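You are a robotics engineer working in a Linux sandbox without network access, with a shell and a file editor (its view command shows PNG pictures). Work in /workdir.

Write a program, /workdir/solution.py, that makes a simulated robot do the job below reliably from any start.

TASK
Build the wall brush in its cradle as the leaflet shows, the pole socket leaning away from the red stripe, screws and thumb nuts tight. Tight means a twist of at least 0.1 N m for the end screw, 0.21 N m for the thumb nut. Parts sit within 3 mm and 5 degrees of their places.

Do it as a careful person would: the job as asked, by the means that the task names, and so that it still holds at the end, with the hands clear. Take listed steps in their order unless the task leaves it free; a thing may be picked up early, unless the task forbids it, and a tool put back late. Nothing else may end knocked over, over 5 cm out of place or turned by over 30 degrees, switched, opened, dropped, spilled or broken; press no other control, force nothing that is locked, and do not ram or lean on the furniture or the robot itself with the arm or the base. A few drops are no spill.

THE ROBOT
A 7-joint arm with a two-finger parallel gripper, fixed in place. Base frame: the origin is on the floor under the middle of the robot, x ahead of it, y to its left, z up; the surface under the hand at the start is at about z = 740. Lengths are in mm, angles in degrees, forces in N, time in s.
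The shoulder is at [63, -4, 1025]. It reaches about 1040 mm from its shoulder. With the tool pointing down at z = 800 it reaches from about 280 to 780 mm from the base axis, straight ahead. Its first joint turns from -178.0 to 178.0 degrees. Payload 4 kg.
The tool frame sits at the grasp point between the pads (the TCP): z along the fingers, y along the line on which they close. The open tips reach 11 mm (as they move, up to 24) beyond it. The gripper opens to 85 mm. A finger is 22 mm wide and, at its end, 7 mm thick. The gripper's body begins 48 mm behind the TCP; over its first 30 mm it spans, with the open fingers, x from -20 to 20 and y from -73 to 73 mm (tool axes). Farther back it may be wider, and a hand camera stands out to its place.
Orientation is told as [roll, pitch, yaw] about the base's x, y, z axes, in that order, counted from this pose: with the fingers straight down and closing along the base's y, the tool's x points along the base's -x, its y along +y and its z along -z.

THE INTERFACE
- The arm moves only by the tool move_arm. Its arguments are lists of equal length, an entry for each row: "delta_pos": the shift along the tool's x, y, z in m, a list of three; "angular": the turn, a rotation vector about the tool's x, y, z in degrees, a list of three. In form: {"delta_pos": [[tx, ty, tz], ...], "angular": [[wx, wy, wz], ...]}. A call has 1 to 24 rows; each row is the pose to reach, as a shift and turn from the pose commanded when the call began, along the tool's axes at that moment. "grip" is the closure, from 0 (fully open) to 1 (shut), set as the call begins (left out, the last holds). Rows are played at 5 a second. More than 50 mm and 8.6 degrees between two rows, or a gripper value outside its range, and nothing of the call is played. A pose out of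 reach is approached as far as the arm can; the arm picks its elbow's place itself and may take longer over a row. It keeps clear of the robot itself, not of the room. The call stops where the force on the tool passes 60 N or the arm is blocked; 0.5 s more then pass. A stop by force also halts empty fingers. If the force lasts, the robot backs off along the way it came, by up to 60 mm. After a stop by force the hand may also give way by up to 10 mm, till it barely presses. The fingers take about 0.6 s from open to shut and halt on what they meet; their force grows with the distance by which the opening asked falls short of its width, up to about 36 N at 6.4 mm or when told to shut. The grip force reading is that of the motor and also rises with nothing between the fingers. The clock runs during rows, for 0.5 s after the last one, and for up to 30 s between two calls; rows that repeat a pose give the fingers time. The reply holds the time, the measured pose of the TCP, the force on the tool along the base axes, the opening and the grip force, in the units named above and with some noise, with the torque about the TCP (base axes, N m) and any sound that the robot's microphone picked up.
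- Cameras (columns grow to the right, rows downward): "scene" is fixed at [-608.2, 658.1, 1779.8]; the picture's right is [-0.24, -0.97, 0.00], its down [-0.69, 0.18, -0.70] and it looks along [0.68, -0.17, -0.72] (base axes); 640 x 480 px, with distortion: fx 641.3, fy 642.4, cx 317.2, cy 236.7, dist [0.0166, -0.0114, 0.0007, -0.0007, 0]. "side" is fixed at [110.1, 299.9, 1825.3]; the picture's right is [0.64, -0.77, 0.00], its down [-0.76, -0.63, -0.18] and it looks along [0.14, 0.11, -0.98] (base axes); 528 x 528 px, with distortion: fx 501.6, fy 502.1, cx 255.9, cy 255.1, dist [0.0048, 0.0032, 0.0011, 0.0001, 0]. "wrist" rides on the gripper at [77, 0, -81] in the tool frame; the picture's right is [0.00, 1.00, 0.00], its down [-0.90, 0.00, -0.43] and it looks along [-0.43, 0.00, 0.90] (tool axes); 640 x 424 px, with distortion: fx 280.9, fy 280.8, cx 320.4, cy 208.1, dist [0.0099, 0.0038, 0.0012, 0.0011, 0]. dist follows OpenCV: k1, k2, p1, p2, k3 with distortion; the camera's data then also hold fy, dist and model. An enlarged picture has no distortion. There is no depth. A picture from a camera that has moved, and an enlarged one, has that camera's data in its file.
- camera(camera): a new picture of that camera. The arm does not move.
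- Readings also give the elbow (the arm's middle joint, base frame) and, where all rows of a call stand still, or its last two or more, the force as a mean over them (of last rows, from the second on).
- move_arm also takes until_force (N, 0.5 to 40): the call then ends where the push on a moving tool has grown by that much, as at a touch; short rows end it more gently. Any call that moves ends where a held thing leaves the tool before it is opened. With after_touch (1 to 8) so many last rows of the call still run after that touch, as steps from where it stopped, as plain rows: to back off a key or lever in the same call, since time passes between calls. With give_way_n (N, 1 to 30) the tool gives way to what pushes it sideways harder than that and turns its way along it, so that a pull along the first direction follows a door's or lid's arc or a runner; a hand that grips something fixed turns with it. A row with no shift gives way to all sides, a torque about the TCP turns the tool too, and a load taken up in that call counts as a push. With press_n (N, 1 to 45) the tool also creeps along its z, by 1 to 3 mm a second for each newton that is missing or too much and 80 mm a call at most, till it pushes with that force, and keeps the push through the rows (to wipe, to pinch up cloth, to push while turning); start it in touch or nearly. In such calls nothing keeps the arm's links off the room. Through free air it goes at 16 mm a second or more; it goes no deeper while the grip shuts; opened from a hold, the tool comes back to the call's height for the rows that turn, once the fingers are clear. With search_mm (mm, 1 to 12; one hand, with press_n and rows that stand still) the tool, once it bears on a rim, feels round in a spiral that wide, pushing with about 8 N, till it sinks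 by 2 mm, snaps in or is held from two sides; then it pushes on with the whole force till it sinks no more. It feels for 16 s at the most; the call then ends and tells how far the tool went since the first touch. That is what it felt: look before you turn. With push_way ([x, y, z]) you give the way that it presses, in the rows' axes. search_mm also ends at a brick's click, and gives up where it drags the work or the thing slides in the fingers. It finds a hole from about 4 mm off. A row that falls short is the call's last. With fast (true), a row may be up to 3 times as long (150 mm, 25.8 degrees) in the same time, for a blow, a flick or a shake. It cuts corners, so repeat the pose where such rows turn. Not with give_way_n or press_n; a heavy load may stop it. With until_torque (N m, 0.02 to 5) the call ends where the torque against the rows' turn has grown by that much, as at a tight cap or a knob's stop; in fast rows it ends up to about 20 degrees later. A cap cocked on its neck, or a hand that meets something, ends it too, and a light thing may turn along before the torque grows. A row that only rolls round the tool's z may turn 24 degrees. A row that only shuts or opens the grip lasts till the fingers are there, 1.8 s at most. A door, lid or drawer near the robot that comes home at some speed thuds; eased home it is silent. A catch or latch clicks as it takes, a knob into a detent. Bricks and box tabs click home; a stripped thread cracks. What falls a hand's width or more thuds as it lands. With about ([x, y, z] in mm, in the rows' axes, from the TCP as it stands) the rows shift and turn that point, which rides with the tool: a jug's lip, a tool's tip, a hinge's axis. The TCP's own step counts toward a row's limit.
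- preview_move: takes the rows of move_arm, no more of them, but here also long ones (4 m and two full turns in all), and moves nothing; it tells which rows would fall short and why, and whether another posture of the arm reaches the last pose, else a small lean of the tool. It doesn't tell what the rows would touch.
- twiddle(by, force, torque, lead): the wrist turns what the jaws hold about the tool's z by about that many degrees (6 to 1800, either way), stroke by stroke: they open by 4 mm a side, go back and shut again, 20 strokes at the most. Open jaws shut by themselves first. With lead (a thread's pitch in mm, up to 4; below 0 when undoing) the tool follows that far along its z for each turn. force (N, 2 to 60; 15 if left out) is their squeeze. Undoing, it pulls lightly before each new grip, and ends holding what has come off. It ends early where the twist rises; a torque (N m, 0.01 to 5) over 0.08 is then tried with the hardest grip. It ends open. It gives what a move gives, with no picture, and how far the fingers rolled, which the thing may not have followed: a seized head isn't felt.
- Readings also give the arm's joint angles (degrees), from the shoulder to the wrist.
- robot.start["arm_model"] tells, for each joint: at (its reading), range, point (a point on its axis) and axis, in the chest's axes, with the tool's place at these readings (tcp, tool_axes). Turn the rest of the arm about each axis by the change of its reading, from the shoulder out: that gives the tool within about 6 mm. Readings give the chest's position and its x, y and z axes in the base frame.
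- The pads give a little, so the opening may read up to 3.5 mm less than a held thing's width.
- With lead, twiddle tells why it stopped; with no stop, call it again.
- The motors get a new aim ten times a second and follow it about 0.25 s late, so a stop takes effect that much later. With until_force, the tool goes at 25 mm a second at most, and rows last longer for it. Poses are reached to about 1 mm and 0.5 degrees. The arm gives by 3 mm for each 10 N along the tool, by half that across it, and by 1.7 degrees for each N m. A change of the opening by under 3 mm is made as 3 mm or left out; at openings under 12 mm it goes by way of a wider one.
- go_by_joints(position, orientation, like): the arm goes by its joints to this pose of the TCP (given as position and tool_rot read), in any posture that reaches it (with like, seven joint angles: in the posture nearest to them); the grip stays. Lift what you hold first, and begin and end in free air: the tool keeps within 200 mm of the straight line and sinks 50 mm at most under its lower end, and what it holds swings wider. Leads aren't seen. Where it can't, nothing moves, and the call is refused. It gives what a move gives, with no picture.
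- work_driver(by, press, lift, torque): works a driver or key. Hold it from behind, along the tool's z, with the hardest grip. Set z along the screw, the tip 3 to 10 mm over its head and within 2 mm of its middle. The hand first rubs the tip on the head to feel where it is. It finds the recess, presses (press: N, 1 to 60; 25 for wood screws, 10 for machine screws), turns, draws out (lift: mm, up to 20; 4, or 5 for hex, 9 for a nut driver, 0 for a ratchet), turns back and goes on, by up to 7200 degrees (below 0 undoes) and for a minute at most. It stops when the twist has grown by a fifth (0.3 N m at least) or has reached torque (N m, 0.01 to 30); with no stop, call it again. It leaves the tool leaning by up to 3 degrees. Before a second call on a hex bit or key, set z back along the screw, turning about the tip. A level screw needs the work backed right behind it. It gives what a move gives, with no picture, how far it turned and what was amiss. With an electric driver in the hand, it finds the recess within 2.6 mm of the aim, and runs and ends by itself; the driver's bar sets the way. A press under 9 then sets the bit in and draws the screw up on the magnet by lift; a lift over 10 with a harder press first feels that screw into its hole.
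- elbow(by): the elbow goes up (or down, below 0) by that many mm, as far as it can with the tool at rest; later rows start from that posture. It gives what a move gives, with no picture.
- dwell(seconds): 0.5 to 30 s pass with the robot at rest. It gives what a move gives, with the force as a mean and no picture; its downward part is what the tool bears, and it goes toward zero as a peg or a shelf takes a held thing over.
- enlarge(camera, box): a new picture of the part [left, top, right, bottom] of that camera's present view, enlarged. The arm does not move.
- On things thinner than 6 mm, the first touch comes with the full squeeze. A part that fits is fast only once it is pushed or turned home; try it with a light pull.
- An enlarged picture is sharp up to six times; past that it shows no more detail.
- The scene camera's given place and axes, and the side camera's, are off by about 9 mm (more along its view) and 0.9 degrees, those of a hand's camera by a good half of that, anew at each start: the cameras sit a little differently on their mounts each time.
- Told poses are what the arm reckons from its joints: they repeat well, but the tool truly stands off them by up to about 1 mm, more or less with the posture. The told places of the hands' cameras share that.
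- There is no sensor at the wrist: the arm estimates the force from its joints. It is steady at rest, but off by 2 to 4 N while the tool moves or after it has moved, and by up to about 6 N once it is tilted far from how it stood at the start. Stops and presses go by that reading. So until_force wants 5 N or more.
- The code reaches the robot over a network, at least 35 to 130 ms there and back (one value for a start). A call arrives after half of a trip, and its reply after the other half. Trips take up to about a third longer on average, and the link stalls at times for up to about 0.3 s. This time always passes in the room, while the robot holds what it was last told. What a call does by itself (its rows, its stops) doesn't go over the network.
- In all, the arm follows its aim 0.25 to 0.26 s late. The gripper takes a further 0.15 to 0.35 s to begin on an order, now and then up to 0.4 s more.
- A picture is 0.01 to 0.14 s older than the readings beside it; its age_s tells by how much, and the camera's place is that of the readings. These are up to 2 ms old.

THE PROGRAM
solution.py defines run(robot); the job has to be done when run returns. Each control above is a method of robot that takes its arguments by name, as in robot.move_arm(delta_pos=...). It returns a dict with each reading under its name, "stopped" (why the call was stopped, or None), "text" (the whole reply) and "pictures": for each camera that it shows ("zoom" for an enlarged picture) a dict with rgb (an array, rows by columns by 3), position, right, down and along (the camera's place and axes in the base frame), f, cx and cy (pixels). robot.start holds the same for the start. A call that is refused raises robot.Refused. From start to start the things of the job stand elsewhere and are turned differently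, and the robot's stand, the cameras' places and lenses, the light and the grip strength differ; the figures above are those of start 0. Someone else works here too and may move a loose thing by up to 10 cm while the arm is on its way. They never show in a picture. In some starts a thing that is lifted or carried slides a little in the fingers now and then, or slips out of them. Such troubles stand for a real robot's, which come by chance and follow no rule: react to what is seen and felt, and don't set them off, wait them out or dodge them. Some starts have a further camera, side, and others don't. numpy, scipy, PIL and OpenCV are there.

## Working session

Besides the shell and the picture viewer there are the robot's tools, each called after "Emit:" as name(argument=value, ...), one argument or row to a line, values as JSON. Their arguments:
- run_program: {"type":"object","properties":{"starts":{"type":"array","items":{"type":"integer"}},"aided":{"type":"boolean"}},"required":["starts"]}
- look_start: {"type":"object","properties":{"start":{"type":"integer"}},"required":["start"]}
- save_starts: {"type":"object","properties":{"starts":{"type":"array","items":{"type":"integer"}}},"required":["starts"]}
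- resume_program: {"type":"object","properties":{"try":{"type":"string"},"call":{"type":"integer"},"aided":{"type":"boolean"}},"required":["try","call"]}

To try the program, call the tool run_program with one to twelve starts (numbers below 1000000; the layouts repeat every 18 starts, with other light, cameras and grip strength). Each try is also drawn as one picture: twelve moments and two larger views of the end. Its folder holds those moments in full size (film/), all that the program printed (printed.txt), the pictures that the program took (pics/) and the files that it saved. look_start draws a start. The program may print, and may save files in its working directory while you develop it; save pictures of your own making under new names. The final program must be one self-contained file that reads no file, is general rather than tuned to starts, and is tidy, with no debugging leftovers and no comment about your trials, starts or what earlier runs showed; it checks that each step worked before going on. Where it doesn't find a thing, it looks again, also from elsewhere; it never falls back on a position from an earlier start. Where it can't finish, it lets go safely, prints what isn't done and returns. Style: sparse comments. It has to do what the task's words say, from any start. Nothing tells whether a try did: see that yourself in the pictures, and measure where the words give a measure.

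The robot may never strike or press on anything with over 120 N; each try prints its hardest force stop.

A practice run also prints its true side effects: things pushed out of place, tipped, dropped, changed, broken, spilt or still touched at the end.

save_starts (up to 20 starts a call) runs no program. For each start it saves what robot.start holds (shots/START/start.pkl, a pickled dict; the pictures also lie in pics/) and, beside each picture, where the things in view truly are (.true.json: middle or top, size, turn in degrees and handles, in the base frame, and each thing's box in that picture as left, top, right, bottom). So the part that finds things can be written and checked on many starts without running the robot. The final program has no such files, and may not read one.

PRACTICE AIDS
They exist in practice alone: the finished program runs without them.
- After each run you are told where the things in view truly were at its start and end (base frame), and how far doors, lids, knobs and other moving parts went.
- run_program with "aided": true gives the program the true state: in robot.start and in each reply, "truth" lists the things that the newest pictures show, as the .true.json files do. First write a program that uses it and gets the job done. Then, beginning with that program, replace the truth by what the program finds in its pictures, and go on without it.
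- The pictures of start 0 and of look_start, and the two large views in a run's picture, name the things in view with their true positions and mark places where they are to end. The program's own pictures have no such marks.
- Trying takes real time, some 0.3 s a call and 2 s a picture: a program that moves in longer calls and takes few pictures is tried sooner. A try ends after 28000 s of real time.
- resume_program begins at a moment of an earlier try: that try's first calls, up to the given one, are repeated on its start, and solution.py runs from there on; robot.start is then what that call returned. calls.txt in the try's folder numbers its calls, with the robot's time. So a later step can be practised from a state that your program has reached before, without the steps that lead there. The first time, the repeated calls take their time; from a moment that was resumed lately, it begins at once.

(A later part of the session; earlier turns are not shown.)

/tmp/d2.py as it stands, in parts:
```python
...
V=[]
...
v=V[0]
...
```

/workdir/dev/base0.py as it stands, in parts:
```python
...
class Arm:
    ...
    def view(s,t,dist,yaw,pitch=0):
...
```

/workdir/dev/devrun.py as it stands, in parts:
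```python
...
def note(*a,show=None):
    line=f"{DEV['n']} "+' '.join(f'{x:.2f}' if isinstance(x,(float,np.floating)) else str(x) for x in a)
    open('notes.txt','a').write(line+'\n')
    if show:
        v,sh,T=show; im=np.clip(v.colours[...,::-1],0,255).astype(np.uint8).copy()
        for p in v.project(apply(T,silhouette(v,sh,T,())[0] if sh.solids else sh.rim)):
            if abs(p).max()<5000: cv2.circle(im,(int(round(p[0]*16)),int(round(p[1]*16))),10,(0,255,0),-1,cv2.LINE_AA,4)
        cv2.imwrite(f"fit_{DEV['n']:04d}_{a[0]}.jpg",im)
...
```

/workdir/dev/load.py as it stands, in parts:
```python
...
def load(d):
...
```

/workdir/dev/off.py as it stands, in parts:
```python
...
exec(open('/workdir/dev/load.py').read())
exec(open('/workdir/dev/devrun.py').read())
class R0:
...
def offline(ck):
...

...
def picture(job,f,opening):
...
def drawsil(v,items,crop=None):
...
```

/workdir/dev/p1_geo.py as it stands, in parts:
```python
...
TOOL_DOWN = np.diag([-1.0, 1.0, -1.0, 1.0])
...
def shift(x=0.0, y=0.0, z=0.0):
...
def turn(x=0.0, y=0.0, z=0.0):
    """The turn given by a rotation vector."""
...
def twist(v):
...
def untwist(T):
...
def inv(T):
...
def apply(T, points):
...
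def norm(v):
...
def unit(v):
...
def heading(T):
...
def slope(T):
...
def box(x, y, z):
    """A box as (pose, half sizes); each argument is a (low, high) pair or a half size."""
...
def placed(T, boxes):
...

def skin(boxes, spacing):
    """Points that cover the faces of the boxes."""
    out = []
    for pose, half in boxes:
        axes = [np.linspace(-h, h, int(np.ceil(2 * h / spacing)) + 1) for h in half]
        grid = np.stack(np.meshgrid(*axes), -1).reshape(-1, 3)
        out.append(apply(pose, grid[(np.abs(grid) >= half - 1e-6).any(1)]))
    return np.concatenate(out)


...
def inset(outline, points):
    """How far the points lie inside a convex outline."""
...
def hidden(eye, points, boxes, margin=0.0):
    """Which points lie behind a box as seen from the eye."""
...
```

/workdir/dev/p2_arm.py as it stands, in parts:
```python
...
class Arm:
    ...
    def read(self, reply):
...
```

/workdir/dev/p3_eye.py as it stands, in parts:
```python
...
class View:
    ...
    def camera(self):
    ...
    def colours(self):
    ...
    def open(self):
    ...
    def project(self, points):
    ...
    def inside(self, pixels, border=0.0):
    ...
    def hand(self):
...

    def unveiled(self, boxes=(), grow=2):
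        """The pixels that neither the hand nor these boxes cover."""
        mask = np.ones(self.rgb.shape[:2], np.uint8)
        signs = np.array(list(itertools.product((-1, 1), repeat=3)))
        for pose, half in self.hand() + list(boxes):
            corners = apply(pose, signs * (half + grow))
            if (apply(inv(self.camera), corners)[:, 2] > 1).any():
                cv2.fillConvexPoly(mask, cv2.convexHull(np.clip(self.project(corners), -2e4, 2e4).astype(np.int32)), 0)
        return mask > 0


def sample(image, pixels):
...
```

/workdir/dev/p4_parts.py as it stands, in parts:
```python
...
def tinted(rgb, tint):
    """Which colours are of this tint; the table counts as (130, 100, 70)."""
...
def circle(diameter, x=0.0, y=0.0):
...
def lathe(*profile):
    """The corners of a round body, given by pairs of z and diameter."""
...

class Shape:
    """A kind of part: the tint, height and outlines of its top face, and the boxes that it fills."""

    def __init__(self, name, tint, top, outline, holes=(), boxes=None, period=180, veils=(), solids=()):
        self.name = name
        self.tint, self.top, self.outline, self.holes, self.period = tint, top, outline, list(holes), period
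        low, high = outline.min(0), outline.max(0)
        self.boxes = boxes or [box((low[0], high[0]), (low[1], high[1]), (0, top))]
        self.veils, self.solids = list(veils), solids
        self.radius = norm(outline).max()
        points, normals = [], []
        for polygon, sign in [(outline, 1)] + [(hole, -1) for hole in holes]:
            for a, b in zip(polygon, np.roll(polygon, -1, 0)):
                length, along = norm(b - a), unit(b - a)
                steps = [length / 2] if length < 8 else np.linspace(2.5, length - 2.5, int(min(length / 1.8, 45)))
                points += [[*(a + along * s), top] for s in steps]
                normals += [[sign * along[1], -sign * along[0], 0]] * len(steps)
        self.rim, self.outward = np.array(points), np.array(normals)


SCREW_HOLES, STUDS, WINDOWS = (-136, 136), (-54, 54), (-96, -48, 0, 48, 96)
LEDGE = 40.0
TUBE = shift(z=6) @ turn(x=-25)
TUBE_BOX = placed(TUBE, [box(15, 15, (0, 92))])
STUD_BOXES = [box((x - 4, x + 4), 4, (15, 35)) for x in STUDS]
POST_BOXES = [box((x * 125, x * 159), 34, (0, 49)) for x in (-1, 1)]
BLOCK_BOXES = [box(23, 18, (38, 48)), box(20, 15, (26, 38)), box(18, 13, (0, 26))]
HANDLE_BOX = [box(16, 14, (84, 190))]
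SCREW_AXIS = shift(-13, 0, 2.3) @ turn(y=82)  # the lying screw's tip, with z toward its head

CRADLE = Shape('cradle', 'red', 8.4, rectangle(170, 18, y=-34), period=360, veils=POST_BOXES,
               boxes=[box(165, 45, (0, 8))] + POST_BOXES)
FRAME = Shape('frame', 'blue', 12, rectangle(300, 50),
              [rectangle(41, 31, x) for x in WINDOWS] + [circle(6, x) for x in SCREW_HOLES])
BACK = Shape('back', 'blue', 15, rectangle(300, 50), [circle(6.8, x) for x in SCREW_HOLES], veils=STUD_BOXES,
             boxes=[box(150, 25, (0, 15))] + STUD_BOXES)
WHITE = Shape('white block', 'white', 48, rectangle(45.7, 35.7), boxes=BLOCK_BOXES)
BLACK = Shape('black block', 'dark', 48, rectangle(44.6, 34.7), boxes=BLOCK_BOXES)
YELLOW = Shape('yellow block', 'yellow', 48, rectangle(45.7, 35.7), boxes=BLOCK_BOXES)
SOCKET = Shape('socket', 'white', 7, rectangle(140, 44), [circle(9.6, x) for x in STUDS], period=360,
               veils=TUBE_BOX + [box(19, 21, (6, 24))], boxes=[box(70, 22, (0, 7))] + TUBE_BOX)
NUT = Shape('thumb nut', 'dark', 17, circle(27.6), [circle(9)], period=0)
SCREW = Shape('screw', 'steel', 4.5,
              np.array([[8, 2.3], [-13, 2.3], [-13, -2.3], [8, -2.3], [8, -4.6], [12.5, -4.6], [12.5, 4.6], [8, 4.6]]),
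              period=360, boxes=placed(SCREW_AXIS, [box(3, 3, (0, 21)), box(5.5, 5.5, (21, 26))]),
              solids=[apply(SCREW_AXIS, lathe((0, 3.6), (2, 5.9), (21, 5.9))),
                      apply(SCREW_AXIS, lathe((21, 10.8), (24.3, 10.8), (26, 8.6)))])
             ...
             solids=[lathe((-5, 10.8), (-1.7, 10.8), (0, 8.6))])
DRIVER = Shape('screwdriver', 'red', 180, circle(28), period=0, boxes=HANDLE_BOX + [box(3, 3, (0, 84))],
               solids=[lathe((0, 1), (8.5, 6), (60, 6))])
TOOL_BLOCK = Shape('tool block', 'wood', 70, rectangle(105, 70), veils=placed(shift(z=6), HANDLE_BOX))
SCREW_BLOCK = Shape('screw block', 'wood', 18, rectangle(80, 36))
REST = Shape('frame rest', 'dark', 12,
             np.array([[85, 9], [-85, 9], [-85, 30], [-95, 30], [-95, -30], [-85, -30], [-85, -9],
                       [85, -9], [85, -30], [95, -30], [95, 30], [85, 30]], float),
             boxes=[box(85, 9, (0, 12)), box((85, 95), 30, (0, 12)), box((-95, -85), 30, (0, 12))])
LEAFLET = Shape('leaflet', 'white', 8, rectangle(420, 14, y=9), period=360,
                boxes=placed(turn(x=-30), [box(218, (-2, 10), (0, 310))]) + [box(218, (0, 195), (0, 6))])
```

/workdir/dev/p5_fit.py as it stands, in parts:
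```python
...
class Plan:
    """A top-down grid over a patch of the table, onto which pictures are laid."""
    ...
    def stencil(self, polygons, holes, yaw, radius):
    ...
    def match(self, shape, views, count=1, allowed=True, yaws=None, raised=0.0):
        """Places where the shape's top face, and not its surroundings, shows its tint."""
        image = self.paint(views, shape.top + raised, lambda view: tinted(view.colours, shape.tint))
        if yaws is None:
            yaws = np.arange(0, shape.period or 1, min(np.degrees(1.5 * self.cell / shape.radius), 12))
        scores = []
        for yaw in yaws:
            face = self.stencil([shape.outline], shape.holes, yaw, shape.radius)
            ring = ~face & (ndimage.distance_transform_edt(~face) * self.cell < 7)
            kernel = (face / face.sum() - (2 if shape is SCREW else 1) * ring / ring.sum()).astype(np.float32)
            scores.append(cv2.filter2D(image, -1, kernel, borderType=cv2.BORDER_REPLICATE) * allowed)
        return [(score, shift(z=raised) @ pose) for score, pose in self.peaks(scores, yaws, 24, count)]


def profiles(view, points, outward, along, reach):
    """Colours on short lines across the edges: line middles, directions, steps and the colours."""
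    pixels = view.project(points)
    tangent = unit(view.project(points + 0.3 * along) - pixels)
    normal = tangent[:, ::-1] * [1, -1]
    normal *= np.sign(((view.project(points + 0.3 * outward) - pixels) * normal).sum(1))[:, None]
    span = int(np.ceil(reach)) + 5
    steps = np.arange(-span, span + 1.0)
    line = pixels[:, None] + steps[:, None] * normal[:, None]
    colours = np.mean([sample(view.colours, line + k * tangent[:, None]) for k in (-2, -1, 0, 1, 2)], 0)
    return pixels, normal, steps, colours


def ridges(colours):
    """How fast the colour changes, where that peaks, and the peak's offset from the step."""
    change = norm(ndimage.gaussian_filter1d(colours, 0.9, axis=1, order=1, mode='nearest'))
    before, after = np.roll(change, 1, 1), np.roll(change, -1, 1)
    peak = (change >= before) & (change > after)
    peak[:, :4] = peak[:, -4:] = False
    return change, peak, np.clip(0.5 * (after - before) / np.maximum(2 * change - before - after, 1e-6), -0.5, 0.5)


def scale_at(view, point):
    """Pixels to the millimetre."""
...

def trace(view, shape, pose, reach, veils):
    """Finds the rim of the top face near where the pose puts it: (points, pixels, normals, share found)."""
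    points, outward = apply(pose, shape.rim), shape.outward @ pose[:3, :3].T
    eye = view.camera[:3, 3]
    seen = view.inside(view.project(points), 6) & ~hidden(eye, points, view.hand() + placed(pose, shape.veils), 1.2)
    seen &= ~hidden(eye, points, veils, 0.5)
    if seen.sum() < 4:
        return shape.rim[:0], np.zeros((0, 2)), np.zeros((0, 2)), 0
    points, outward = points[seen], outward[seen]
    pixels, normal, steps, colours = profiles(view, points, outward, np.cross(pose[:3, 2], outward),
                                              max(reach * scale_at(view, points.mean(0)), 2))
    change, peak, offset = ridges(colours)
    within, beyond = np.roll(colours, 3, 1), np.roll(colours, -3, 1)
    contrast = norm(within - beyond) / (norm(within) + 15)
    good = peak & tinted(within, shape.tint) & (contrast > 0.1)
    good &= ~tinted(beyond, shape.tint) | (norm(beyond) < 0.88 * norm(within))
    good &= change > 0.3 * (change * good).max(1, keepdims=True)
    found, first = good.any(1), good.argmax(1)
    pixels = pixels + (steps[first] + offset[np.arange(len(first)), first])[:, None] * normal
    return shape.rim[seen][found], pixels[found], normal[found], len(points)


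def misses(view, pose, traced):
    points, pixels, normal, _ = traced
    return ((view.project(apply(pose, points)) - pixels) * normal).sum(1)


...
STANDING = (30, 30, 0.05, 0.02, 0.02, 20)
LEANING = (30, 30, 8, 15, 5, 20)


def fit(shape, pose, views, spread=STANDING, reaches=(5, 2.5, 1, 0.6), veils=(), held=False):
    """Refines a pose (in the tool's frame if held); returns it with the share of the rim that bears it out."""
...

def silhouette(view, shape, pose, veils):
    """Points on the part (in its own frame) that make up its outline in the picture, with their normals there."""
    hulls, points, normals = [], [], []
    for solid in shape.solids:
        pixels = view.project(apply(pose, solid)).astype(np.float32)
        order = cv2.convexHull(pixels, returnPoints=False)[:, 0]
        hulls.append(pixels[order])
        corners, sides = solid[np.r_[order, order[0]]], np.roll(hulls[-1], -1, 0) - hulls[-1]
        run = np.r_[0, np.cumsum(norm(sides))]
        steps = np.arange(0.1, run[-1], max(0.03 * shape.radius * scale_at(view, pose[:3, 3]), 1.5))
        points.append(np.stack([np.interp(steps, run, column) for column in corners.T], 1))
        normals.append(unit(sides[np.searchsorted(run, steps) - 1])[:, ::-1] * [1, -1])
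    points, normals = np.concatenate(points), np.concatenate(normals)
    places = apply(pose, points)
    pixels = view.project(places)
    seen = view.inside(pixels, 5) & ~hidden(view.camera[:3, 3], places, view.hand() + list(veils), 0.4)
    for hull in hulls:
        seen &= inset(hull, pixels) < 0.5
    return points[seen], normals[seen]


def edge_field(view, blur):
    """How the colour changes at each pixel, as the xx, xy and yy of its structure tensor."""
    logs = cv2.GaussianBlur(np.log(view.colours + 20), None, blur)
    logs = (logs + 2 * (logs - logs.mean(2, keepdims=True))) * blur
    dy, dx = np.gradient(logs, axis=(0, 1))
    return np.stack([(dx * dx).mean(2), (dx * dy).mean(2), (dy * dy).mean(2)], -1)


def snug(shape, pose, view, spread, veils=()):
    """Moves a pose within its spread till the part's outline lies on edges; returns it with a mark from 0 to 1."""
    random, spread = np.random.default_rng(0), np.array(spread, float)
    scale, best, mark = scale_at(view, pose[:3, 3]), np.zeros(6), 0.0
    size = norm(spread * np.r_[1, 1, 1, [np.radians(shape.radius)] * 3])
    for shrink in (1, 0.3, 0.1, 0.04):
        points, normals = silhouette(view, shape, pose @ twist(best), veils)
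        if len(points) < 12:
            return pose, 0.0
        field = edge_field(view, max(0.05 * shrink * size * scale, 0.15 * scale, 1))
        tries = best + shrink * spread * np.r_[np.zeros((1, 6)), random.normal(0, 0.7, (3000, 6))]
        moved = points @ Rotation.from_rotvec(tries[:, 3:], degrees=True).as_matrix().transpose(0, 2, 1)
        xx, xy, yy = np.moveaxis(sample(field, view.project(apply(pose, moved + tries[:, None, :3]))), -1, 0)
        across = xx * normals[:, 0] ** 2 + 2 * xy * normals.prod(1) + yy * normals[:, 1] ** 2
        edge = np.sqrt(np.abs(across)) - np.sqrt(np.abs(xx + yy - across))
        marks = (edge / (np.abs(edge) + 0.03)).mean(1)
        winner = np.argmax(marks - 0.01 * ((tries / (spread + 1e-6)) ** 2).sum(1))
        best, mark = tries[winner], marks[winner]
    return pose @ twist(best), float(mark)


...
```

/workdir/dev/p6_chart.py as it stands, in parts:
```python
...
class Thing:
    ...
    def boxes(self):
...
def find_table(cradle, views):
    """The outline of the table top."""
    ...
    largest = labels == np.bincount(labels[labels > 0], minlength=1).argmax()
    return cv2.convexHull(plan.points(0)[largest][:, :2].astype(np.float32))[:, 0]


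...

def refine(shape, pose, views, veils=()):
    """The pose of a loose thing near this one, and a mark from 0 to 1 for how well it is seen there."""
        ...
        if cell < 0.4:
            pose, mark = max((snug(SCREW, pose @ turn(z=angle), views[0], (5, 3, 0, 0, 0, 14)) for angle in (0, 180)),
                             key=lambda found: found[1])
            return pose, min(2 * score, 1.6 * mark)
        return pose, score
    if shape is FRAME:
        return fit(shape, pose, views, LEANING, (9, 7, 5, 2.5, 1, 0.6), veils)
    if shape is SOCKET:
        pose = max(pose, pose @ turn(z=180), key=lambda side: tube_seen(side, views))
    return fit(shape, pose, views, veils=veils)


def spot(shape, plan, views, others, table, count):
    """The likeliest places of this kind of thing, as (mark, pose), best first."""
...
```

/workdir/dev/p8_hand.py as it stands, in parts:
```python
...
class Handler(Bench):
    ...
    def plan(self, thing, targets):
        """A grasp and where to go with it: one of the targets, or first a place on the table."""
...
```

```bash
cat > /tmp/f0.py <<'E'
exec(open('/workdir/dev/off.py').read())
job=offline('/workdir/runs/020_start19/ck_0037_1.pkl')
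L=pickle.load(open('/workdir/runs/022_start19/log.pkl','rb'))
V=[View(job.eye,l['pic'],l['w']) for l in L]
def img(v): return np.clip(v.colours[...,::-1],0,255).astype(np.uint8).copy()
def tile(ims,cols,scale=1,out='/tmp/m.png'):
    ims=[cv2.resize(i,None,fx=scale,fy=scale,interpolation=cv2.INTER_AREA) for i in ims]
    h,w=max(i.shape[0] for i in ims),max(i.shape[1] for i in ims)
    ims=[np.pad(i,((0,h-i.shape[0]),(0,w-i.shape[1]),(0,0))) for i in ims]; ims+=[ims[0]*0]*(-len(ims)%cols)
    cv2.imwrite(out,np.vstack([np.hstack(ims[i:i+cols]) for i in range(0,len(ims),cols)]))
E
cat > /tmp/f1.py <<'E'
exec(open('/tmp/f0.py').read())
print([(i,l['tag']) for i,l in enumerate(L)])
tile([img(v) for v,l in zip(V,L) if l['tag'].startswith('near')],3,0.7)
E
python3 /tmp/f1.py; grep landed /workdir/runs/022_start19/notes.txt | cut -c1-330
```

```text
[(0, 'far screwdriver'), (1, 'near screwdriver'), (2, 'end'), (3, 'end'), (4, 'end'), (5, 'end'), (6, 'far white block'), (7, 'near white block'), (8, 'far black block'), (9, 'near black block'), (10, 'far yellow block'), (11, 'near yellow block'), (12, 'far black block'), (13, 'near black block'), (14, 'far thumb nut'), (15, 'near thumb nut'), (16, 'far thumb nut'), (17, 'near thumb nut'), (18, 'far socket'), (19, 'near socket'), (20, 'survey'), (21, 'survey'), (22, 'survey'), (23, 'survey'), (24, 'survey'), (25, 'survey'), (26, 'survey')]
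54 landed [611.  -40.6 752. ] {'name': 'cross screwdriver', 'centre': [696.0, 28.0, 752.0], 'size': [32.0, 28.0, 190.0], 'yaw': -1.0, 'tilt': 88, 'foot_top_z': [734.0, 769.0]}
77 landed [229.6 539.6 810. ] {'name': 'vinyl bristle block', 'centre': [239.0, 546.0, 764.0], 'size': [46.0, 36.0, 48.0], 'yaw': 120.0, 'tilt': 0, 'foot_top_z': [740.0, 788.0]}
96 landed [272.1 666.8 810. ] {'name': 'concrete bristle block', 'centre': [287.0, 661.0, 764.0], 'size': [46.0, 36.0, 48.0], 'yaw': -21.0, 'tilt': 0, 'foot_top_z': [740.0, 788.0]}
115 landed [159.  666.9 810. ] {'name': 'grout bristle block', 'centre': [138.0, 671.0, 756.0], 'size': [46.0, 36.0, 48.0], 'yaw': -99.0, 'tilt': 81, 'foot_top_z': [734.0, 777.0]}
132 landed [116.5 539.7 810. ] {'name': 'concrete bristle block', 'centre': [119.0, 497.0, 761.0], 'size': [46.0, 36.0, 48.0], 'yaw': 74.0, 'tilt': 81, 'foot_top_z': [734.0, 787.0]}
162 landed [597.1 256.4 820. ] {'name': 'thumb nut', 'centre': [592.0, 229.0, 754.0], 'size': [28.0, 28.0, 17.0], 'yaw': -14.0, 'tilt': 90, 'foot_top_z': [735.0, 773.0]}
182 landed [512.1 115.1 820. ] {'name': 'thumb nut', 'centre': [554.0, 138.0, 748.0], 'size': [28.0, 28.0, 17.0], 'yaw': -148.0, 'tilt': 180, 'foot_top_z': [740.0, 757.0]}
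202 landed [667.9 355.4 820. ] {'name': 'pole socket', 'centre': [642.0, 419.0, 763.0], 'size': [140.0, 74.0, 96.0], 'yaw': -157.0, 'tilt': 110, 'foot_top_z': [709.0, 818.0]}
```

View /tmp/m.png

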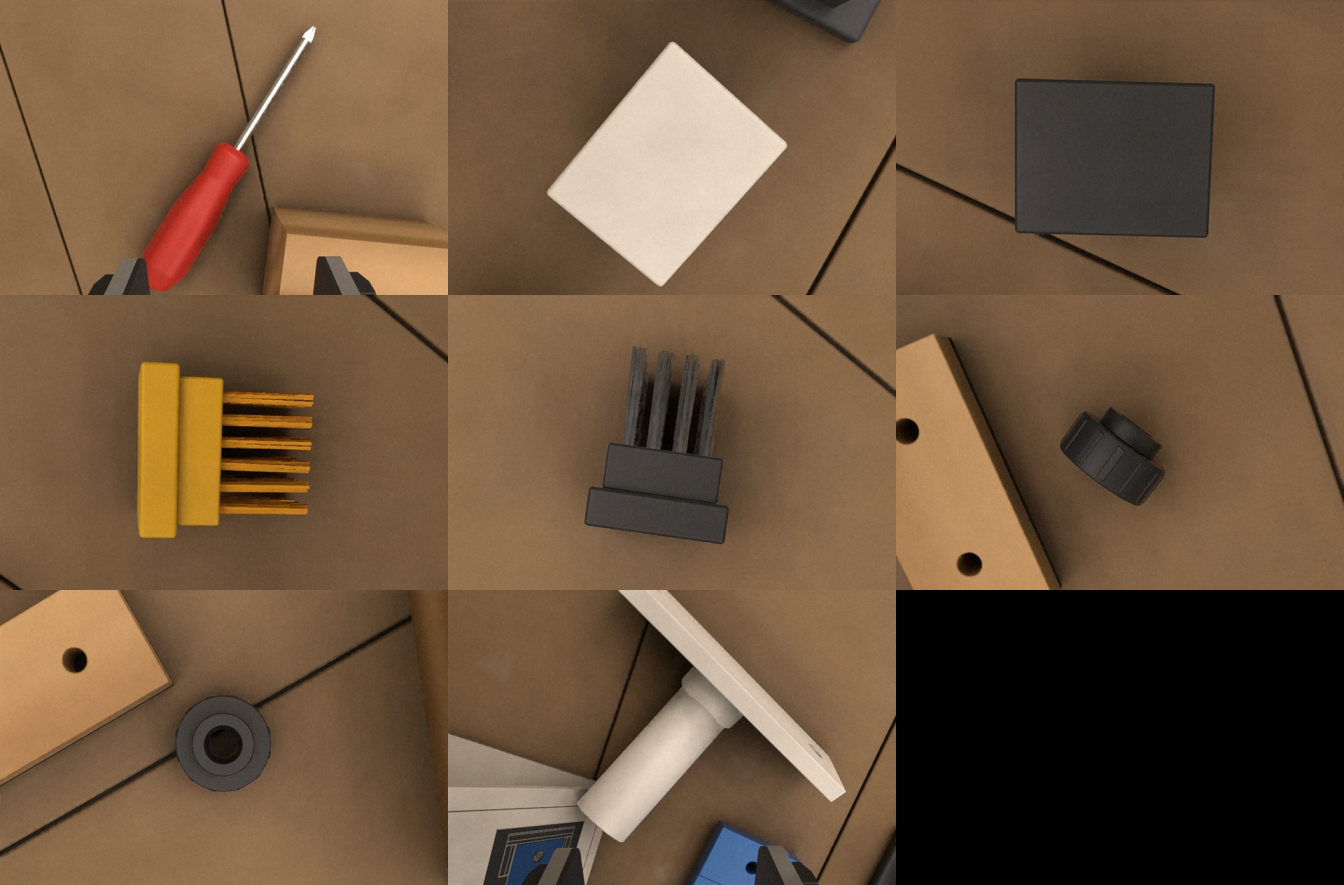

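```bash
cd /workdir; cp -r dev /tmp/dev_bak_$(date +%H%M); python3 - <<'E'
import re
def sub(f,a,b,n=1):
    s=open(f).read(); assert s.count(a)>=1,(f,a); assert n!=1 or s.count(a)==1,(f,a,s.count(a)); open(f,'w').write(s.replace(a,b))
# geo
sub('dev/p1_geo.py','''def skin(boxes, spacing):''','''def corners(boxes, grow=0.0):
    signs = np.array(list(itertools.product((-1, 1), repeat=3)))
    return [apply(pose, signs * (half + grow)) for pose, half in boxes]


def hull(points):
    return cv2.convexHull(points[:, :2].astype(np.float32))[:, 0]


def skin(boxes, spacing):''')
sub('dev/p3_eye.py','''        signs = np.array(list(itertools.product((-1, 1), repeat=3)))
        for pose, half in self.hand() + list(boxes):
            corners = apply(pose, signs * (half + grow))
            if (apply(inv(self.camera), corners)[:, 2] > 1).any():
                cv2.fillConvexPoly(mask, cv2.convexHull(np.clip(self.project(corners), -2e4, 2e4).astype(np.int32)), 0)
''','''        for solid in corners(self.hand(), 2):
            if (apply(inv(self.camera), solid)[:, 2] > 1).any():
                cv2.fillConvexPoly(mask, hull(np.clip(self.project(solid), -2e4, 2e4)).astype(np.int32), 0)
''')
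sub('dev/p3_eye.py','''    def unveiled(self, boxes=(), grow=2):
        """The pixels that neither the hand nor these boxes cover."""''','''    def unveiled(self):
        """The pixels that the hand does not cover."""''')
# parts
s=open('dev/p4_parts.py').read()
a=s.index('class Shape:'); b=s.index('SCREW_HOLES, STUDS')
s=s[:a]+'''class Shape:
    """A kind of part: the boxes that it fills, and its tinted top face or else the solids that make its outline."""

    def __init__(self, name, tint, top, outline, holes=(), boxes=None, period=180, veils=(), solids=()):
        self.name, self.kind, self.rest, self.fallen = name, self, np.eye(4), []
        self.tint, self.top, self.patches, self.holes, self.period = tint, top, [outline], list(holes), period
        low, high = outline.min(0), outline.max(0)
        self.boxes = boxes or [box((low[0], high[0]), (low[1], high[1]), (0, top))]
        self.veils, self.solids = list(veils), solids
        self.radius = norm(outline).max()
        self.edges = np.concatenate([edge_points(outline, top, 1)] + [edge_points(hole, top, -1) for hole in holes])


class Fallen(Shape):
    """A part tipped over about x. Pinched across x at its spot, it is set down in the state that comes next."""

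    def __init__(self, kind, rest, solids, spot, width, following=None, veils=()):
        cloud = apply(rest, np.concatenate(solids))
        low, high = cloud.min(0), cloud.max(0)
        rest = shift(*-(low + high)[:2] / 2, -low[2]) @ rest
        solids = [apply(rest, solid) for solid in solids]
        super().__init__(f'fallen {kind.name}', kind.tint, 0.65 * (high - low)[2], hull(np.concatenate(solids)), (),
                         placed(rest, kind.boxes), 360, placed(rest, veils), solids)
        self.kind, self.rest, self.patches = kind, rest, [hull(solid) for solid in solids]
        self.spot, self.width, self.following = apply(rest, spot), width, following or kind
        self.righted = self.following.rest @ inv(rest)
        kind.fallen.append(self)


'''+s[b:]
s=s.replace('''class Shape:
''','''def edge_points(polygon, z, side):
    """Points along the polygon, each followed by the direction that leads off the face."""
    rows = []
    for a, b in zip(polygon, np.roll(polygon, -1, 0)):
        length, along = norm(b - a), unit(b - a)
        steps = [length / 2] if length < 8 else np.linspace(2.5, length - 2.5, int(min(length / 1.8, 45)))
        rows += [[*(a + along * step), z, side * along[1], -side * along[0], 0] for step in steps]
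    return np.array(rows)


class Shape:
''')
a=s.index('DRIVER = Shape'); b=s.index('TOOL_BLOCK = ')
s=s[:a]+'''DRIVER = Shape('screwdriver', 'red', 180, circle(28), period=0, boxes=HANDLE_BOX + [box(3, 3, (0, 84))],
               solids=[lathe((85, 16), (90.4, 24.9), (108.6, 22.1)),
                       lathe((108.6, 22.1), (134, 30.6), (175, 30.6), (190, 12))])
BIT = Shape('bit', 'steel', 0, circle(12), veils=[box(4, 4, (28, 90))],
            solids=[BLADE, BLADE[:, [1, 0, 2]], lathe((9, 6), (40, 6))])
'''+s[b:]
s=s.replace('''SCREW_AXIS = shift''','''BLADE = np.array([[x * half, y, z] for z, half in ((0, 0.9), (6, 3), (9, 3)) for x in (-1, 1) for y in (-0.45, 0.45)])
SCREW_AXIS = shift''')
s+='''

def add_fallen_shapes():
    for block in (WHITE, BLACK, YELLOW):
        solids, cap, bristles = corners(BLOCK_BOXES), (0, 0, 41), BLOCK_BOXES[2:]
        on_side = Fallen(block, turn(x=81), solids, cap, 46, veils=bristles)
        Fallen(block, turn(x=81) @ turn(z=90), solids, cap, 36, veils=bristles)
        Fallen(block, turn(x=180), solids, (0, 0, 35), 46, on_side, bristles)
    solids = [lathe((5, 27.8), (17, 27.8)), lathe((0, 17.5), (5, 17.5))]
    on_rim = Fallen(NUT, turn(x=90), solids, (0, 0, 14), 28)
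    collar_up = Fallen(NUT, turn(x=180), solids, (0, 0, 3.5), 28, on_rim)
    collar_up.solids, collar_up.period = (), 0
    collar_up.edges = np.r_[edge_points(circle(27.6), 12, 1), edge_points(circle(17.5), 17, 1)]
    solids = corners(SOCKET.boxes[:1]) + [apply(TUBE, lathe((8, d), (z, d))) for z, d in ((17, 36), (92, 30))]
    for tilt in (-70, 116):
        Fallen(SOCKET, turn(x=tilt), solids, apply(TUBE, (0, 0, 45)), 30)
    Fallen(DRIVER, turn(x=88), DRIVER.solids, (0, 0, 142), 30)


add_fallen_shapes()
'''
open('dev/p4_parts.py','w').write(s)
# fit
f='dev/p5_fit.py'; s=open(f).read()
a=s.index('def profiles('); b=s.index('def ridges(')
s=s[:a]+'''def profiles(view, pixels, normals, reach):
    """Colours on short lines across the edges, with the steps along these lines."""
    span = int(np.ceil(reach)) + 5
    steps = np.arange(-span, span + 1.0)
    line, along = pixels[:, None] + steps[:, None] * normals[:, None], normals[:, None, ::-1] * [1, -1]
    return steps, np.mean([sample(view.colours, line + k * along) for k in (-2, -1, 0, 1, 2)], 0)


'''+s[b:]
a=s.index('def silhouette('); b=s.index('def edge_field(')
s=s[:a]+s[b:]
a=s.index('def trace('); b=s.index('def misses(')
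s=s[:a]+'''def rim(view, shape, pose):
    """Points on the rim of the top face (in the part's own frame), with their normals in the picture."""
    places, outward = apply(pose, shape.edges[:, :3]), shape.edges[:, 3:] @ pose[:3, :3].T
    pixels = view.project(places)
    normals = unit(view.project(places + 0.3 * np.cross(pose[:3, 2], outward)) - pixels)[:, ::-1] * [1, -1]
    return shape.edges[:, :3], normals * np.sign(((view.project(places + 0.3 * outward) - pixels) * normals).sum(1))[:, None]


def silhouette(view, shape, pose):
    """Points on the solids (in the part's own frame) that make their outline, with their normals in the picture."""
    outlines, points, normals = [], [], []
    for solid in shape.solids:
        pixels = view.project(apply(pose, solid)).astype(np.float32)
        order = cv2.convexHull(pixels, returnPoints=False)[:, 0]
        outlines.append(pixels[order])
        ring, sides = solid[np.r_[order, order[0]]], np.roll(outlines[-1], -1, 0) - outlines[-1]
        run = np.r_[0, np.cumsum(norm(sides))]
        steps = np.arange(0.1, run[-1], max(0.03 * shape.radius * scale_at(view, pose[:3, 3]), 1.5))
        points.append(np.stack([np.interp(steps, run, column) for column in ring.T], 1))
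        normals.append(unit(sides[np.searchsorted(run, steps) - 1])[:, ::-1] * [1, -1])
    points, normals = np.concatenate(points), np.concatenate(normals)
    pixels = view.project(apply(pose, points))
    outer = np.max([inset(outline, pixels) for outline in outlines], 0) < 0.5
    return points[outer], normals[outer]


def contour(view, shape, pose, veils=()):
    """Those points of the part's rim or outline that are in sight, with their normals in the picture."""
    points, normals = (silhouette if shape.solids else rim)(view, shape, pose)
    places, eye = apply(pose, points), view.camera[:3, 3]
    seen = view.inside(view.project(places), 6) & ~hidden(eye, places, veils, 0.5)
    seen &= ~hidden(eye, places, view.hand() + placed(pose, shape.veils), 0.4 if shape.solids else 1.2)
    return points[seen], normals[seen]


def trace(view, shape, pose, reach, veils):
    """Finds the contour near where the pose puts it: (points, their pixels, their normals, number sought)."""
    points, normals = contour(view, shape, pose, veils)
    if len(points) < 4:
        return points[:0], normals[:0], normals[:0], 0
    places = apply(pose, points)
    pixels = view.project(places)
    steps, colours = profiles(view, pixels, normals, max(reach * scale_at(view, places.mean(0)), 2))
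    change, peak, offset = ridges(colours)
    within, beyond = np.roll(colours, 3, 1), np.roll(colours, -3, 1)
    contrast = norm(within - beyond) / (norm(within) + 15)
    good = peak & tinted(within, shape.tint) & (contrast > 0.1)
    good &= ~tinted(beyond, shape.tint) | ((norm(beyond) < 0.88 * norm(within)) & (not shape.solids))
    good &= change > 0.3 * (change * good).max(1, keepdims=True)
    found, first = good.any(1), good.argmax(1)
    pixels = pixels + (steps[first] + offset[np.arange(len(first)), first])[:, None] * normals
    return points[found], pixels[found], normals[found], len(points)


'''+s[b:]
s=s.replace("silhouette(view, shape, pose @ twist(best), veils)","contour(view, shape, pose @ twist(best), veils)")
s=s.replace("self.stencil([shape.outline], shape.holes","self.stencil(shape.patches, shape.holes")
open(f,'w').write(s)
sub('dev/p6_chart.py',"return cv2.convexHull(plan.points(0)[largest][:, :2].astype(np.float32))[:, 0]","return hull(plan.points(0)[largest])")
sub('dev/devrun.py',"silhouette(v,sh,T,())[0] if sh.solids else sh.rim","contour(v,sh,T)[0]")
sub('dev/off.py',"silhouette(v,sh,T,())[0]","contour(v,sh,T)[0]")
E
cat > /tmp/d5.py <<'E'
exec(open('/tmp/d2.py').read().split("v=V[0]")[0]); print()
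ALL=[picture(job,f,26.9) for f in sorted(glob.glob(D+'pics/*_zoom.png'))]
Z=[v for v in ALL if v.f>1600 and v.tool[2,3]>960]
rng=np.random.default_rng(0); ims=[]
for i,v in enumerate(V):
    nom=inv(shift(z=160)@TOOL_DOWN)
    off=rng.uniform(-1,1,3)*[3,1.5,25]
    t=time.time()
    h,m=fit(DRIVER,nom@shift(*off),[v],(3,3,20,0.02,0.02,0.02),(14,14,8,4,2,1,0.6),held=True)
    print(off,untwist(inv(nom)@h)[:3],round(m,2),round(time.time()-t,2))
    if i<2: ims.append(drawsil(v,[(DRIVER,v.tool@h,(0,255,0))]))
for v in Z:
    p=v.tool@nom@shift(*rng.uniform(-2.5,2.5,2))
    b,m2=snug(BIT,p,v,(3,3,0,0,0,0))
    print(untwist(inv(v.tool@nom)@b)[:3],round(m2,2))
    if len(ims)<4: ims.append(drawsil(v,[(BIT,b,(0,255,255))]))
cv2.imwrite('/tmp/m.png',np.vstack([np.hstack(ims[:2]),np.hstack(ims[2:4])]))
E
python3 /tmp/d5.py | tail -42
```

```text
[  0.8  -0.7 -23. ] [ 0.6 -1.2 -0.9] 0.84 0.18
[-2.9  0.9 20.6] [-0.  -1.2  0.6] 0.92 0.16
[0.6 0.7 2.2] [ 0.6 -1.2 -1.1] 0.96 0.15
[  2.6   0.9 -24.9] [ 0.6 -1.2 -1.2] 0.86 0.16
[ 2.1 -1.4 11.5] [ 0.5 -1.2 -0.8] 0.91 0.15
[-1.9  1.1  2.1] [ 0.5 -1.2 -0.9] 0.96 0.15
[ -1.2  -0.2 -23.6] [ 0.4 -1.2 -0.8] 0.92 0.16
[-2.3  0.5  7.4] [ 0.3 -1.2 -0.3] 0.91 0.14
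[ 0.7 -0.3 24.9] [ 0.4 -1.2 -0.9] 0.91 0.15
[2.9 0.6 7.5] [ 0.5 -1.2 -1.1] 0.9 0.15
[  1.1  -0.3 -18.2] [ 0.6 -1.2 -1.3] 0.89 0.15
[ 1.3  0.1 -9.5] [ 0.8 -1.1 -2. ] 1.0 0.15
[-0.1  1.2 21.7] [ 0.3 -1.2 -0.7] 0.96 0.15
[-0.9  0.2 -8.9] [ 0.3 -1.2 -0.7] 0.94 0.14
[ 0.6 -0.5 -5.4] [ 0.4 -1.2 -1.2] 0.96 0.15
[ 2.3 -0.8  6.2] [ 0.6 -1.2 -1.5] 0.96 0.15
[-2.5  1.  14.4] [-0.  -1.2 -0.1] 0.96 0.15
[ -1.6   1.1 -22.1] [ 0.4 -1.2 -1.3] 0.95 0.16
[-1.  -1.  -2.5] [ 0.4 -1.2 -1.1] 0.92 0.14
[  1.8  -0.8 -22.4] [ 0.5 -1.2 -1.5] 0.93 0.15
[ -0.6  -0.9 -20.5] [ 0.3 -1.2 -1. ] 0.94 0.15
[ 0.5 -0.6  8.6] [ 0.3 -1.2 -1. ] 0.96 0.15
[-1.8  1.3 -6.7] [ 0.2 -1.2 -0.7] 0.95 0.15
[-2.4  0.4 21.4] [ 0.1 -1.2 -0.6] 0.97 0.16
[-0.6 -1.4 -0. ] 0.55
[-0.6 -1.4  0. ] 0.72
[-0.6 -1.3  0. ] 0.74
[-0.7 -1.2  0. ] 0.71
[-0.7 -1.3  0. ] 0.73
[-0.8 -1.2  0. ] 0.7
[-0.7 -1.2 -0. ] 0.72
[-0.8 -1.2  0. ] 0.71
[-0.9 -1.2 -0. ] 0.74
[-0.9 -1.1  0. ] 0.76
[-0.9 -1.2 -0. ] 0.76
[-1.  -1.2  0. ] 0.74
[-0.9 -1.2  0. ] 0.76
[-1.  -1.2  0. ] 0.76
[-1.  -1.1  0. ] 0.77
[-0.8 -1.3  0. ] 0.75
[-0.9 -1.2  0. ] 0.76
```

```bash
cd /workdir; python3 - <<'E'
def sub(f,a,b,n=1):
    s=open(f).read(); assert s.count(a)==1,(f,a,s.count(a)); open(f,'w').write(s.replace(a,b))
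sub('dev/p4_parts.py','''[lathe((85, 16), (90.4, 24.9), (108.6, 22.1)),
                       lathe((108.6, 22.1), (134, 30.6), (175, 30.6), (190, 12))])''','''[lathe((85, 16), (90.4, 24.8), (108.6, 22)),
                       lathe((108.6, 22), (134, 30.4), (175, 30.4), (190, 12))])''')
sub('dev/p5_fit.py','''LEANING = (30, 30, 8, 15, 5, 20)
''','''LEANING = (30, 30, 8, 15, 5, 20)
TIPPED = (30, 30, 0.3, 1.5, 0.5, 20)
''')
sub('dev/p6_chart.py','''    if shape is FRAME:
        return fit(shape, pose, views, LEANING, (9, 7, 5, 2.5, 1, 0.6), veils)
''','''    wide = (9, 7, 5, 2.5, 1, 0.6)
    if isinstance(shape, Fallen):
        return best_of(fit(shape, pose @ turn(z=angle), views, TIPPED, wide, veils)
                       for angle in range(0, shape.period or 1, 90))
    if shape is FRAME:
        return fit(shape, pose, views, LEANING, wide, veils)
''')
sub('dev/p6_chart.py','''            pose, mark = max((snug(SCREW, pose @ turn(z=angle), views[0], (5, 3, 0, 0, 0, 14)) for angle in (0, 180)),
                             key=lambda found: found[1])
''','''            pose, mark = best_of(snug(SCREW, pose @ turn(z=angle), views[0], (5, 3, 0, 0, 0, 14)) for angle in (0, 180))
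''')
sub('dev/p6_chart.py','''def refine(shape''','''def best_of(fits):
    return max(fits, key=lambda found: found[1])


def refine(shape''')
sub('dev/p6_chart.py','''    return fit(shape, pose, views, veils=veils)
''','''    flat = fit(shape, pose, views, veils=veils)
    if shape is BACK and flat[1] < 0.5:
        return best_of([flat, fit(shape, pose, views, LEANING, wide, veils)])
    return flat
''')
E
cat > /tmp/f2.py <<'E'
exec(open('/tmp/f0.py').read())
K={'screwdriver':DRIVER,'white block':WHITE,'black block':BLACK,'yellow block':YELLOW,'thumb nut':NUT,'socket':SOCKET}
LAND=[(696,28),(239,546),(287,661),(138,671),(119,497),(592,229),(554,138),(642,419)]
far=[i for i,l in enumerate(L) if l['tag'].startswith('far')]; ims=[]
others=[t for t in job.things if t.shape in (CRADLE,LEAFLET,TOOL_BLOCK,SCREW_BLOCK,FRAME,BACK,REST)]
for i,p in zip(far,LAND):
    kind=K[L[i]['tag'][4:]]; print('=====',kind.name,p)
    mid=np.r_[np.array(p)+[20,-15],job.level]; res=[]
    for sh in [kind]*(kind is not DRIVER)+kind.fallen:
        t=time.time()
        plan=Plan(shift(*mid),[135+sh.radius]*2,3 if sh.radius>20 else 1.5)
        f=spot(sh,plan,[V[i]],others,job.outline,1)
        if f: res.append((f[0][0],sh,f[0][1]))
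        print(' far ',sh.name,[(round(m,2),T[:2,3].round().tolist(),round(heading(T))) for m,T in f[:2]],round(time.time()-t,1))
    mid=min(res,key=lambda r:norm(r[2][:2,3]-p))[2][:3,3]; res=[]
    for sh in [kind]*(kind is not DRIVER)+kind.fallen:
        t=time.time()
        plan=Plan(shift(*mid[:2],job.level),[25+1.2*sh.radius]*2,3 if sh.radius>40 else 1.5)
        f=spot(sh,plan,[V[i+1]],others,job.outline,-2)
        if f: res.append((f[0][0],sh,f[0][1]))
        print(' near',sh.name,[(round(m,2),round(refine(sh,T,[V[i+1]])[1],2),T[:3,3].round(1).tolist(),round(heading(T)),round(slope(T))) for m,T in f[:2]],round(time.time()-t,1))
    m,sh,T=max(res,key=lambda r:r[0]); ims.append(drawsil(V[i+1],[(sh,T,(0,255,0))]))
tile(ims,3,0.7)
E
python3 /tmp/f2.py
```

```text
===== screwdriver (696, 28)
 far  fallen screwdriver [(0.8, [695.0, 72.0], 179)] 0.8
 near fallen screwdriver [(0.77, 0.76, [695.7, 70.1, 740.1], 180, 0)] 0.4
===== white block (239, 546)
 far  white block [(0.92, [239.0, 544.0], 120), (0.51, [391.0, 660.0], 137)] 0.2
 far  fallen white block [(0.71, [241.0, 547.0], -59), (0.36, [388.0, 655.0], 113)] 0.7
 far  fallen white block [(0.64, [237.0, 548.0], 31), (0.34, [228.0, 562.0], 34)] 0.6
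 far  fallen white block [(0.88, [238.0, 538.0], -150), (0.33, [96.0, 370.0], 90)] 0.4
 near white block [(0.96, 1.0, [239.0, 544.2, 740.0], 120, 0)] 0.1
 near fallen white block [(0.74, 0.65, [235.9, 547.5, 739.7], -150, 1)] 0.7
 near fallen white block [(0.66, 0.62, [237.8, 545.2, 740.2], 31, 5)] 0.7
 near fallen white block [(0.88, 0.93, [241.5, 543.4, 740.0], 120, 0)] 0.6
===== black block (287, 661)
 far  black block [(0.8, [286.0, 659.0], 159), (0.45, [309.0, 539.0], 45)] 0.1
 far  fallen black block [(0.66, [289.0, 661.0], -21), (0.28, [308.0, 654.0], -21)] 0.7
 far  fallen black block [(0.6, [293.0, 661.0], -22), (0.28, [266.0, 663.0], 79)] 0.5
 far  fallen black block [(0.67, [279.0, 657.0], -112), (0.21, [470.0, 743.0], -7)] 0.4
 near black block [(0.93, 0.98, [286.6, 659.3, 740.0], 159, 0)] 0.1
 near fallen black block [(0.67, 0.53, [286.2, 661.2, 740.0], -21, 0)] 0.6
 near fallen black block [(0.61, 0.54, [288.4, 658.7, 739.8], 69, 1)] 0.4
 near fallen black block [(0.72, 0.51, [292.2, 659.8, 740.0], 159, 0)] 0.4
===== yellow block (138, 671)
 far  yellow block [(0.51, [141.0, 667.0], 168), (0.22, [117.0, 672.0], 100)] 0.1
 far  fallen yellow block [(0.8, [138.0, 669.0], -100), (0.22, [139.0, 696.0], 7)] 0.5
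 far  fallen yellow block [(0.58, [138.0, 665.0], -100), (0.3, [140.0, 690.0], -10)] 0.5
 far  fallen yellow block [(0.58, [141.0, 668.0], 170), (0.36, [118.0, 673.0], -100)] 0.5
 near yellow block [(0.38, 0.19, [140.8, 667.6, 740.0], 161, 0)] 0.1
 near fallen yellow block [(0.78, 0.93, [138.1, 669.0, 739.6], -100, 1)] 0.5
 near fallen yellow block [(0.53, 0.63, [139.4, 672.9, 740.0], -99, 1)] 0.4
 near fallen yellow block [(0.39, 0.17, [130.4, 668.8, 740.0], -101, 0)] 0.5
===== black block (119, 497)
 far  black block [(0.55, [261.0, 496.0], 45), (0.49, [63.0, 434.0], 135)] 0.1
 far  fallen black block [(0.48, [108.0, 492.0], 91), (0.45, [46.0, 412.0], 135)] 0.5
 far  fallen black block [(0.7, [118.0, 495.0], -16), (0.48, [55.0, 415.0], -135)] 0.5
 far  fallen black block [(0.61, [51.0, 416.0], 135), (0.42, [116.0, 492.0], -91)] 0.5
 near black block [(0.37, 0.14, [114.1, 499.7, 740.0], 86, 0)] 0.1
 near fallen black block [(0.54, 0.53, [122.8, 493.5, 740.0], -16, 0)] 0.7
 near fallen black block [(0.63, 0.6, [119.2, 495.8, 740.0], -16, 0)] 0.7
 near fallen black block [(0.39, 0.2, [116.9, 488.5, 739.9], -118, 0)] 0.7
===== thumb nut (592, 229)
 far  thumb nut [(0.86, [489.0, 126.0], 0), (0.28, [594.0, 228.0], -14)] 0.1
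 far  fallen thumb nut [(0.69, [592.0, 227.0], -14), (0.63, [487.0, 125.0], 114)] 0.5
 far  fallen thumb nut [(0.62, [487.0, 123.0], -1), (0.42, [592.0, 223.0], 16)] 0.1
 near thumb nut [(0.27, 0.17, [592.6, 222.0, 740.0], -5, 0)] 0.1
 near fallen thumb nut [(0.7, 0.61, [591.3, 226.0, 739.9], -14, 4)] 0.6
 near fallen thumb nut [(0.38, 0.0, [592.3, 223.5, 740.0], 0, 1)] 0.1
===== thumb nut (554, 138)
 far  thumb nut [(0.71, [553.0, 136.0], 17), (0.24, [591.0, 224.0], 2)] 0.2
 far  fallen thumb nut [(0.59, [556.0, 136.0], -102), (0.55, [593.0, 226.0], -58)] 0.9
 far  fallen thumb nut [(0.66, [554.0, 136.0], 7), (0.44, [594.0, 229.0], 2)] 0.1
 near thumb nut [(0.59, 0.67, [552.8, 135.7, 740.0], 5, 0)] 0.1
 near fallen thumb nut [(0.44, 0.24, [551.1, 135.9, 740.0], 85, 1)] 0.6
 near fallen thumb nut [(0.81, 0.88, [553.5, 136.4, 740.0], -3, 0)] 0.1
===== socket (642, 419)
 far  socket [(0.33, [661.0, 387.0], 23), (0.27, [683.0, 396.0], -157)] 0.4
 far  fallen socket [(0.6, [645.0, 410.0], 23), (0.43, [678.0, 336.0], -157)] 0.9
 far  fallen socket [(0.79, [644.0, 414.0], -157), (0.44, [667.0, 340.0], 23)] 0.9
 near socket [(0.28, 0.09, [635.1, 425.6, 740.0], -77, 0)] 0.3
 near fallen socket [(0.61, 0.55, [646.5, 406.4, 739.9], 22, 22)] 0.6
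 near fallen socket [(0.63, 0.69, [643.8, 411.9, 740.0], -157, 4)] 0.6
```

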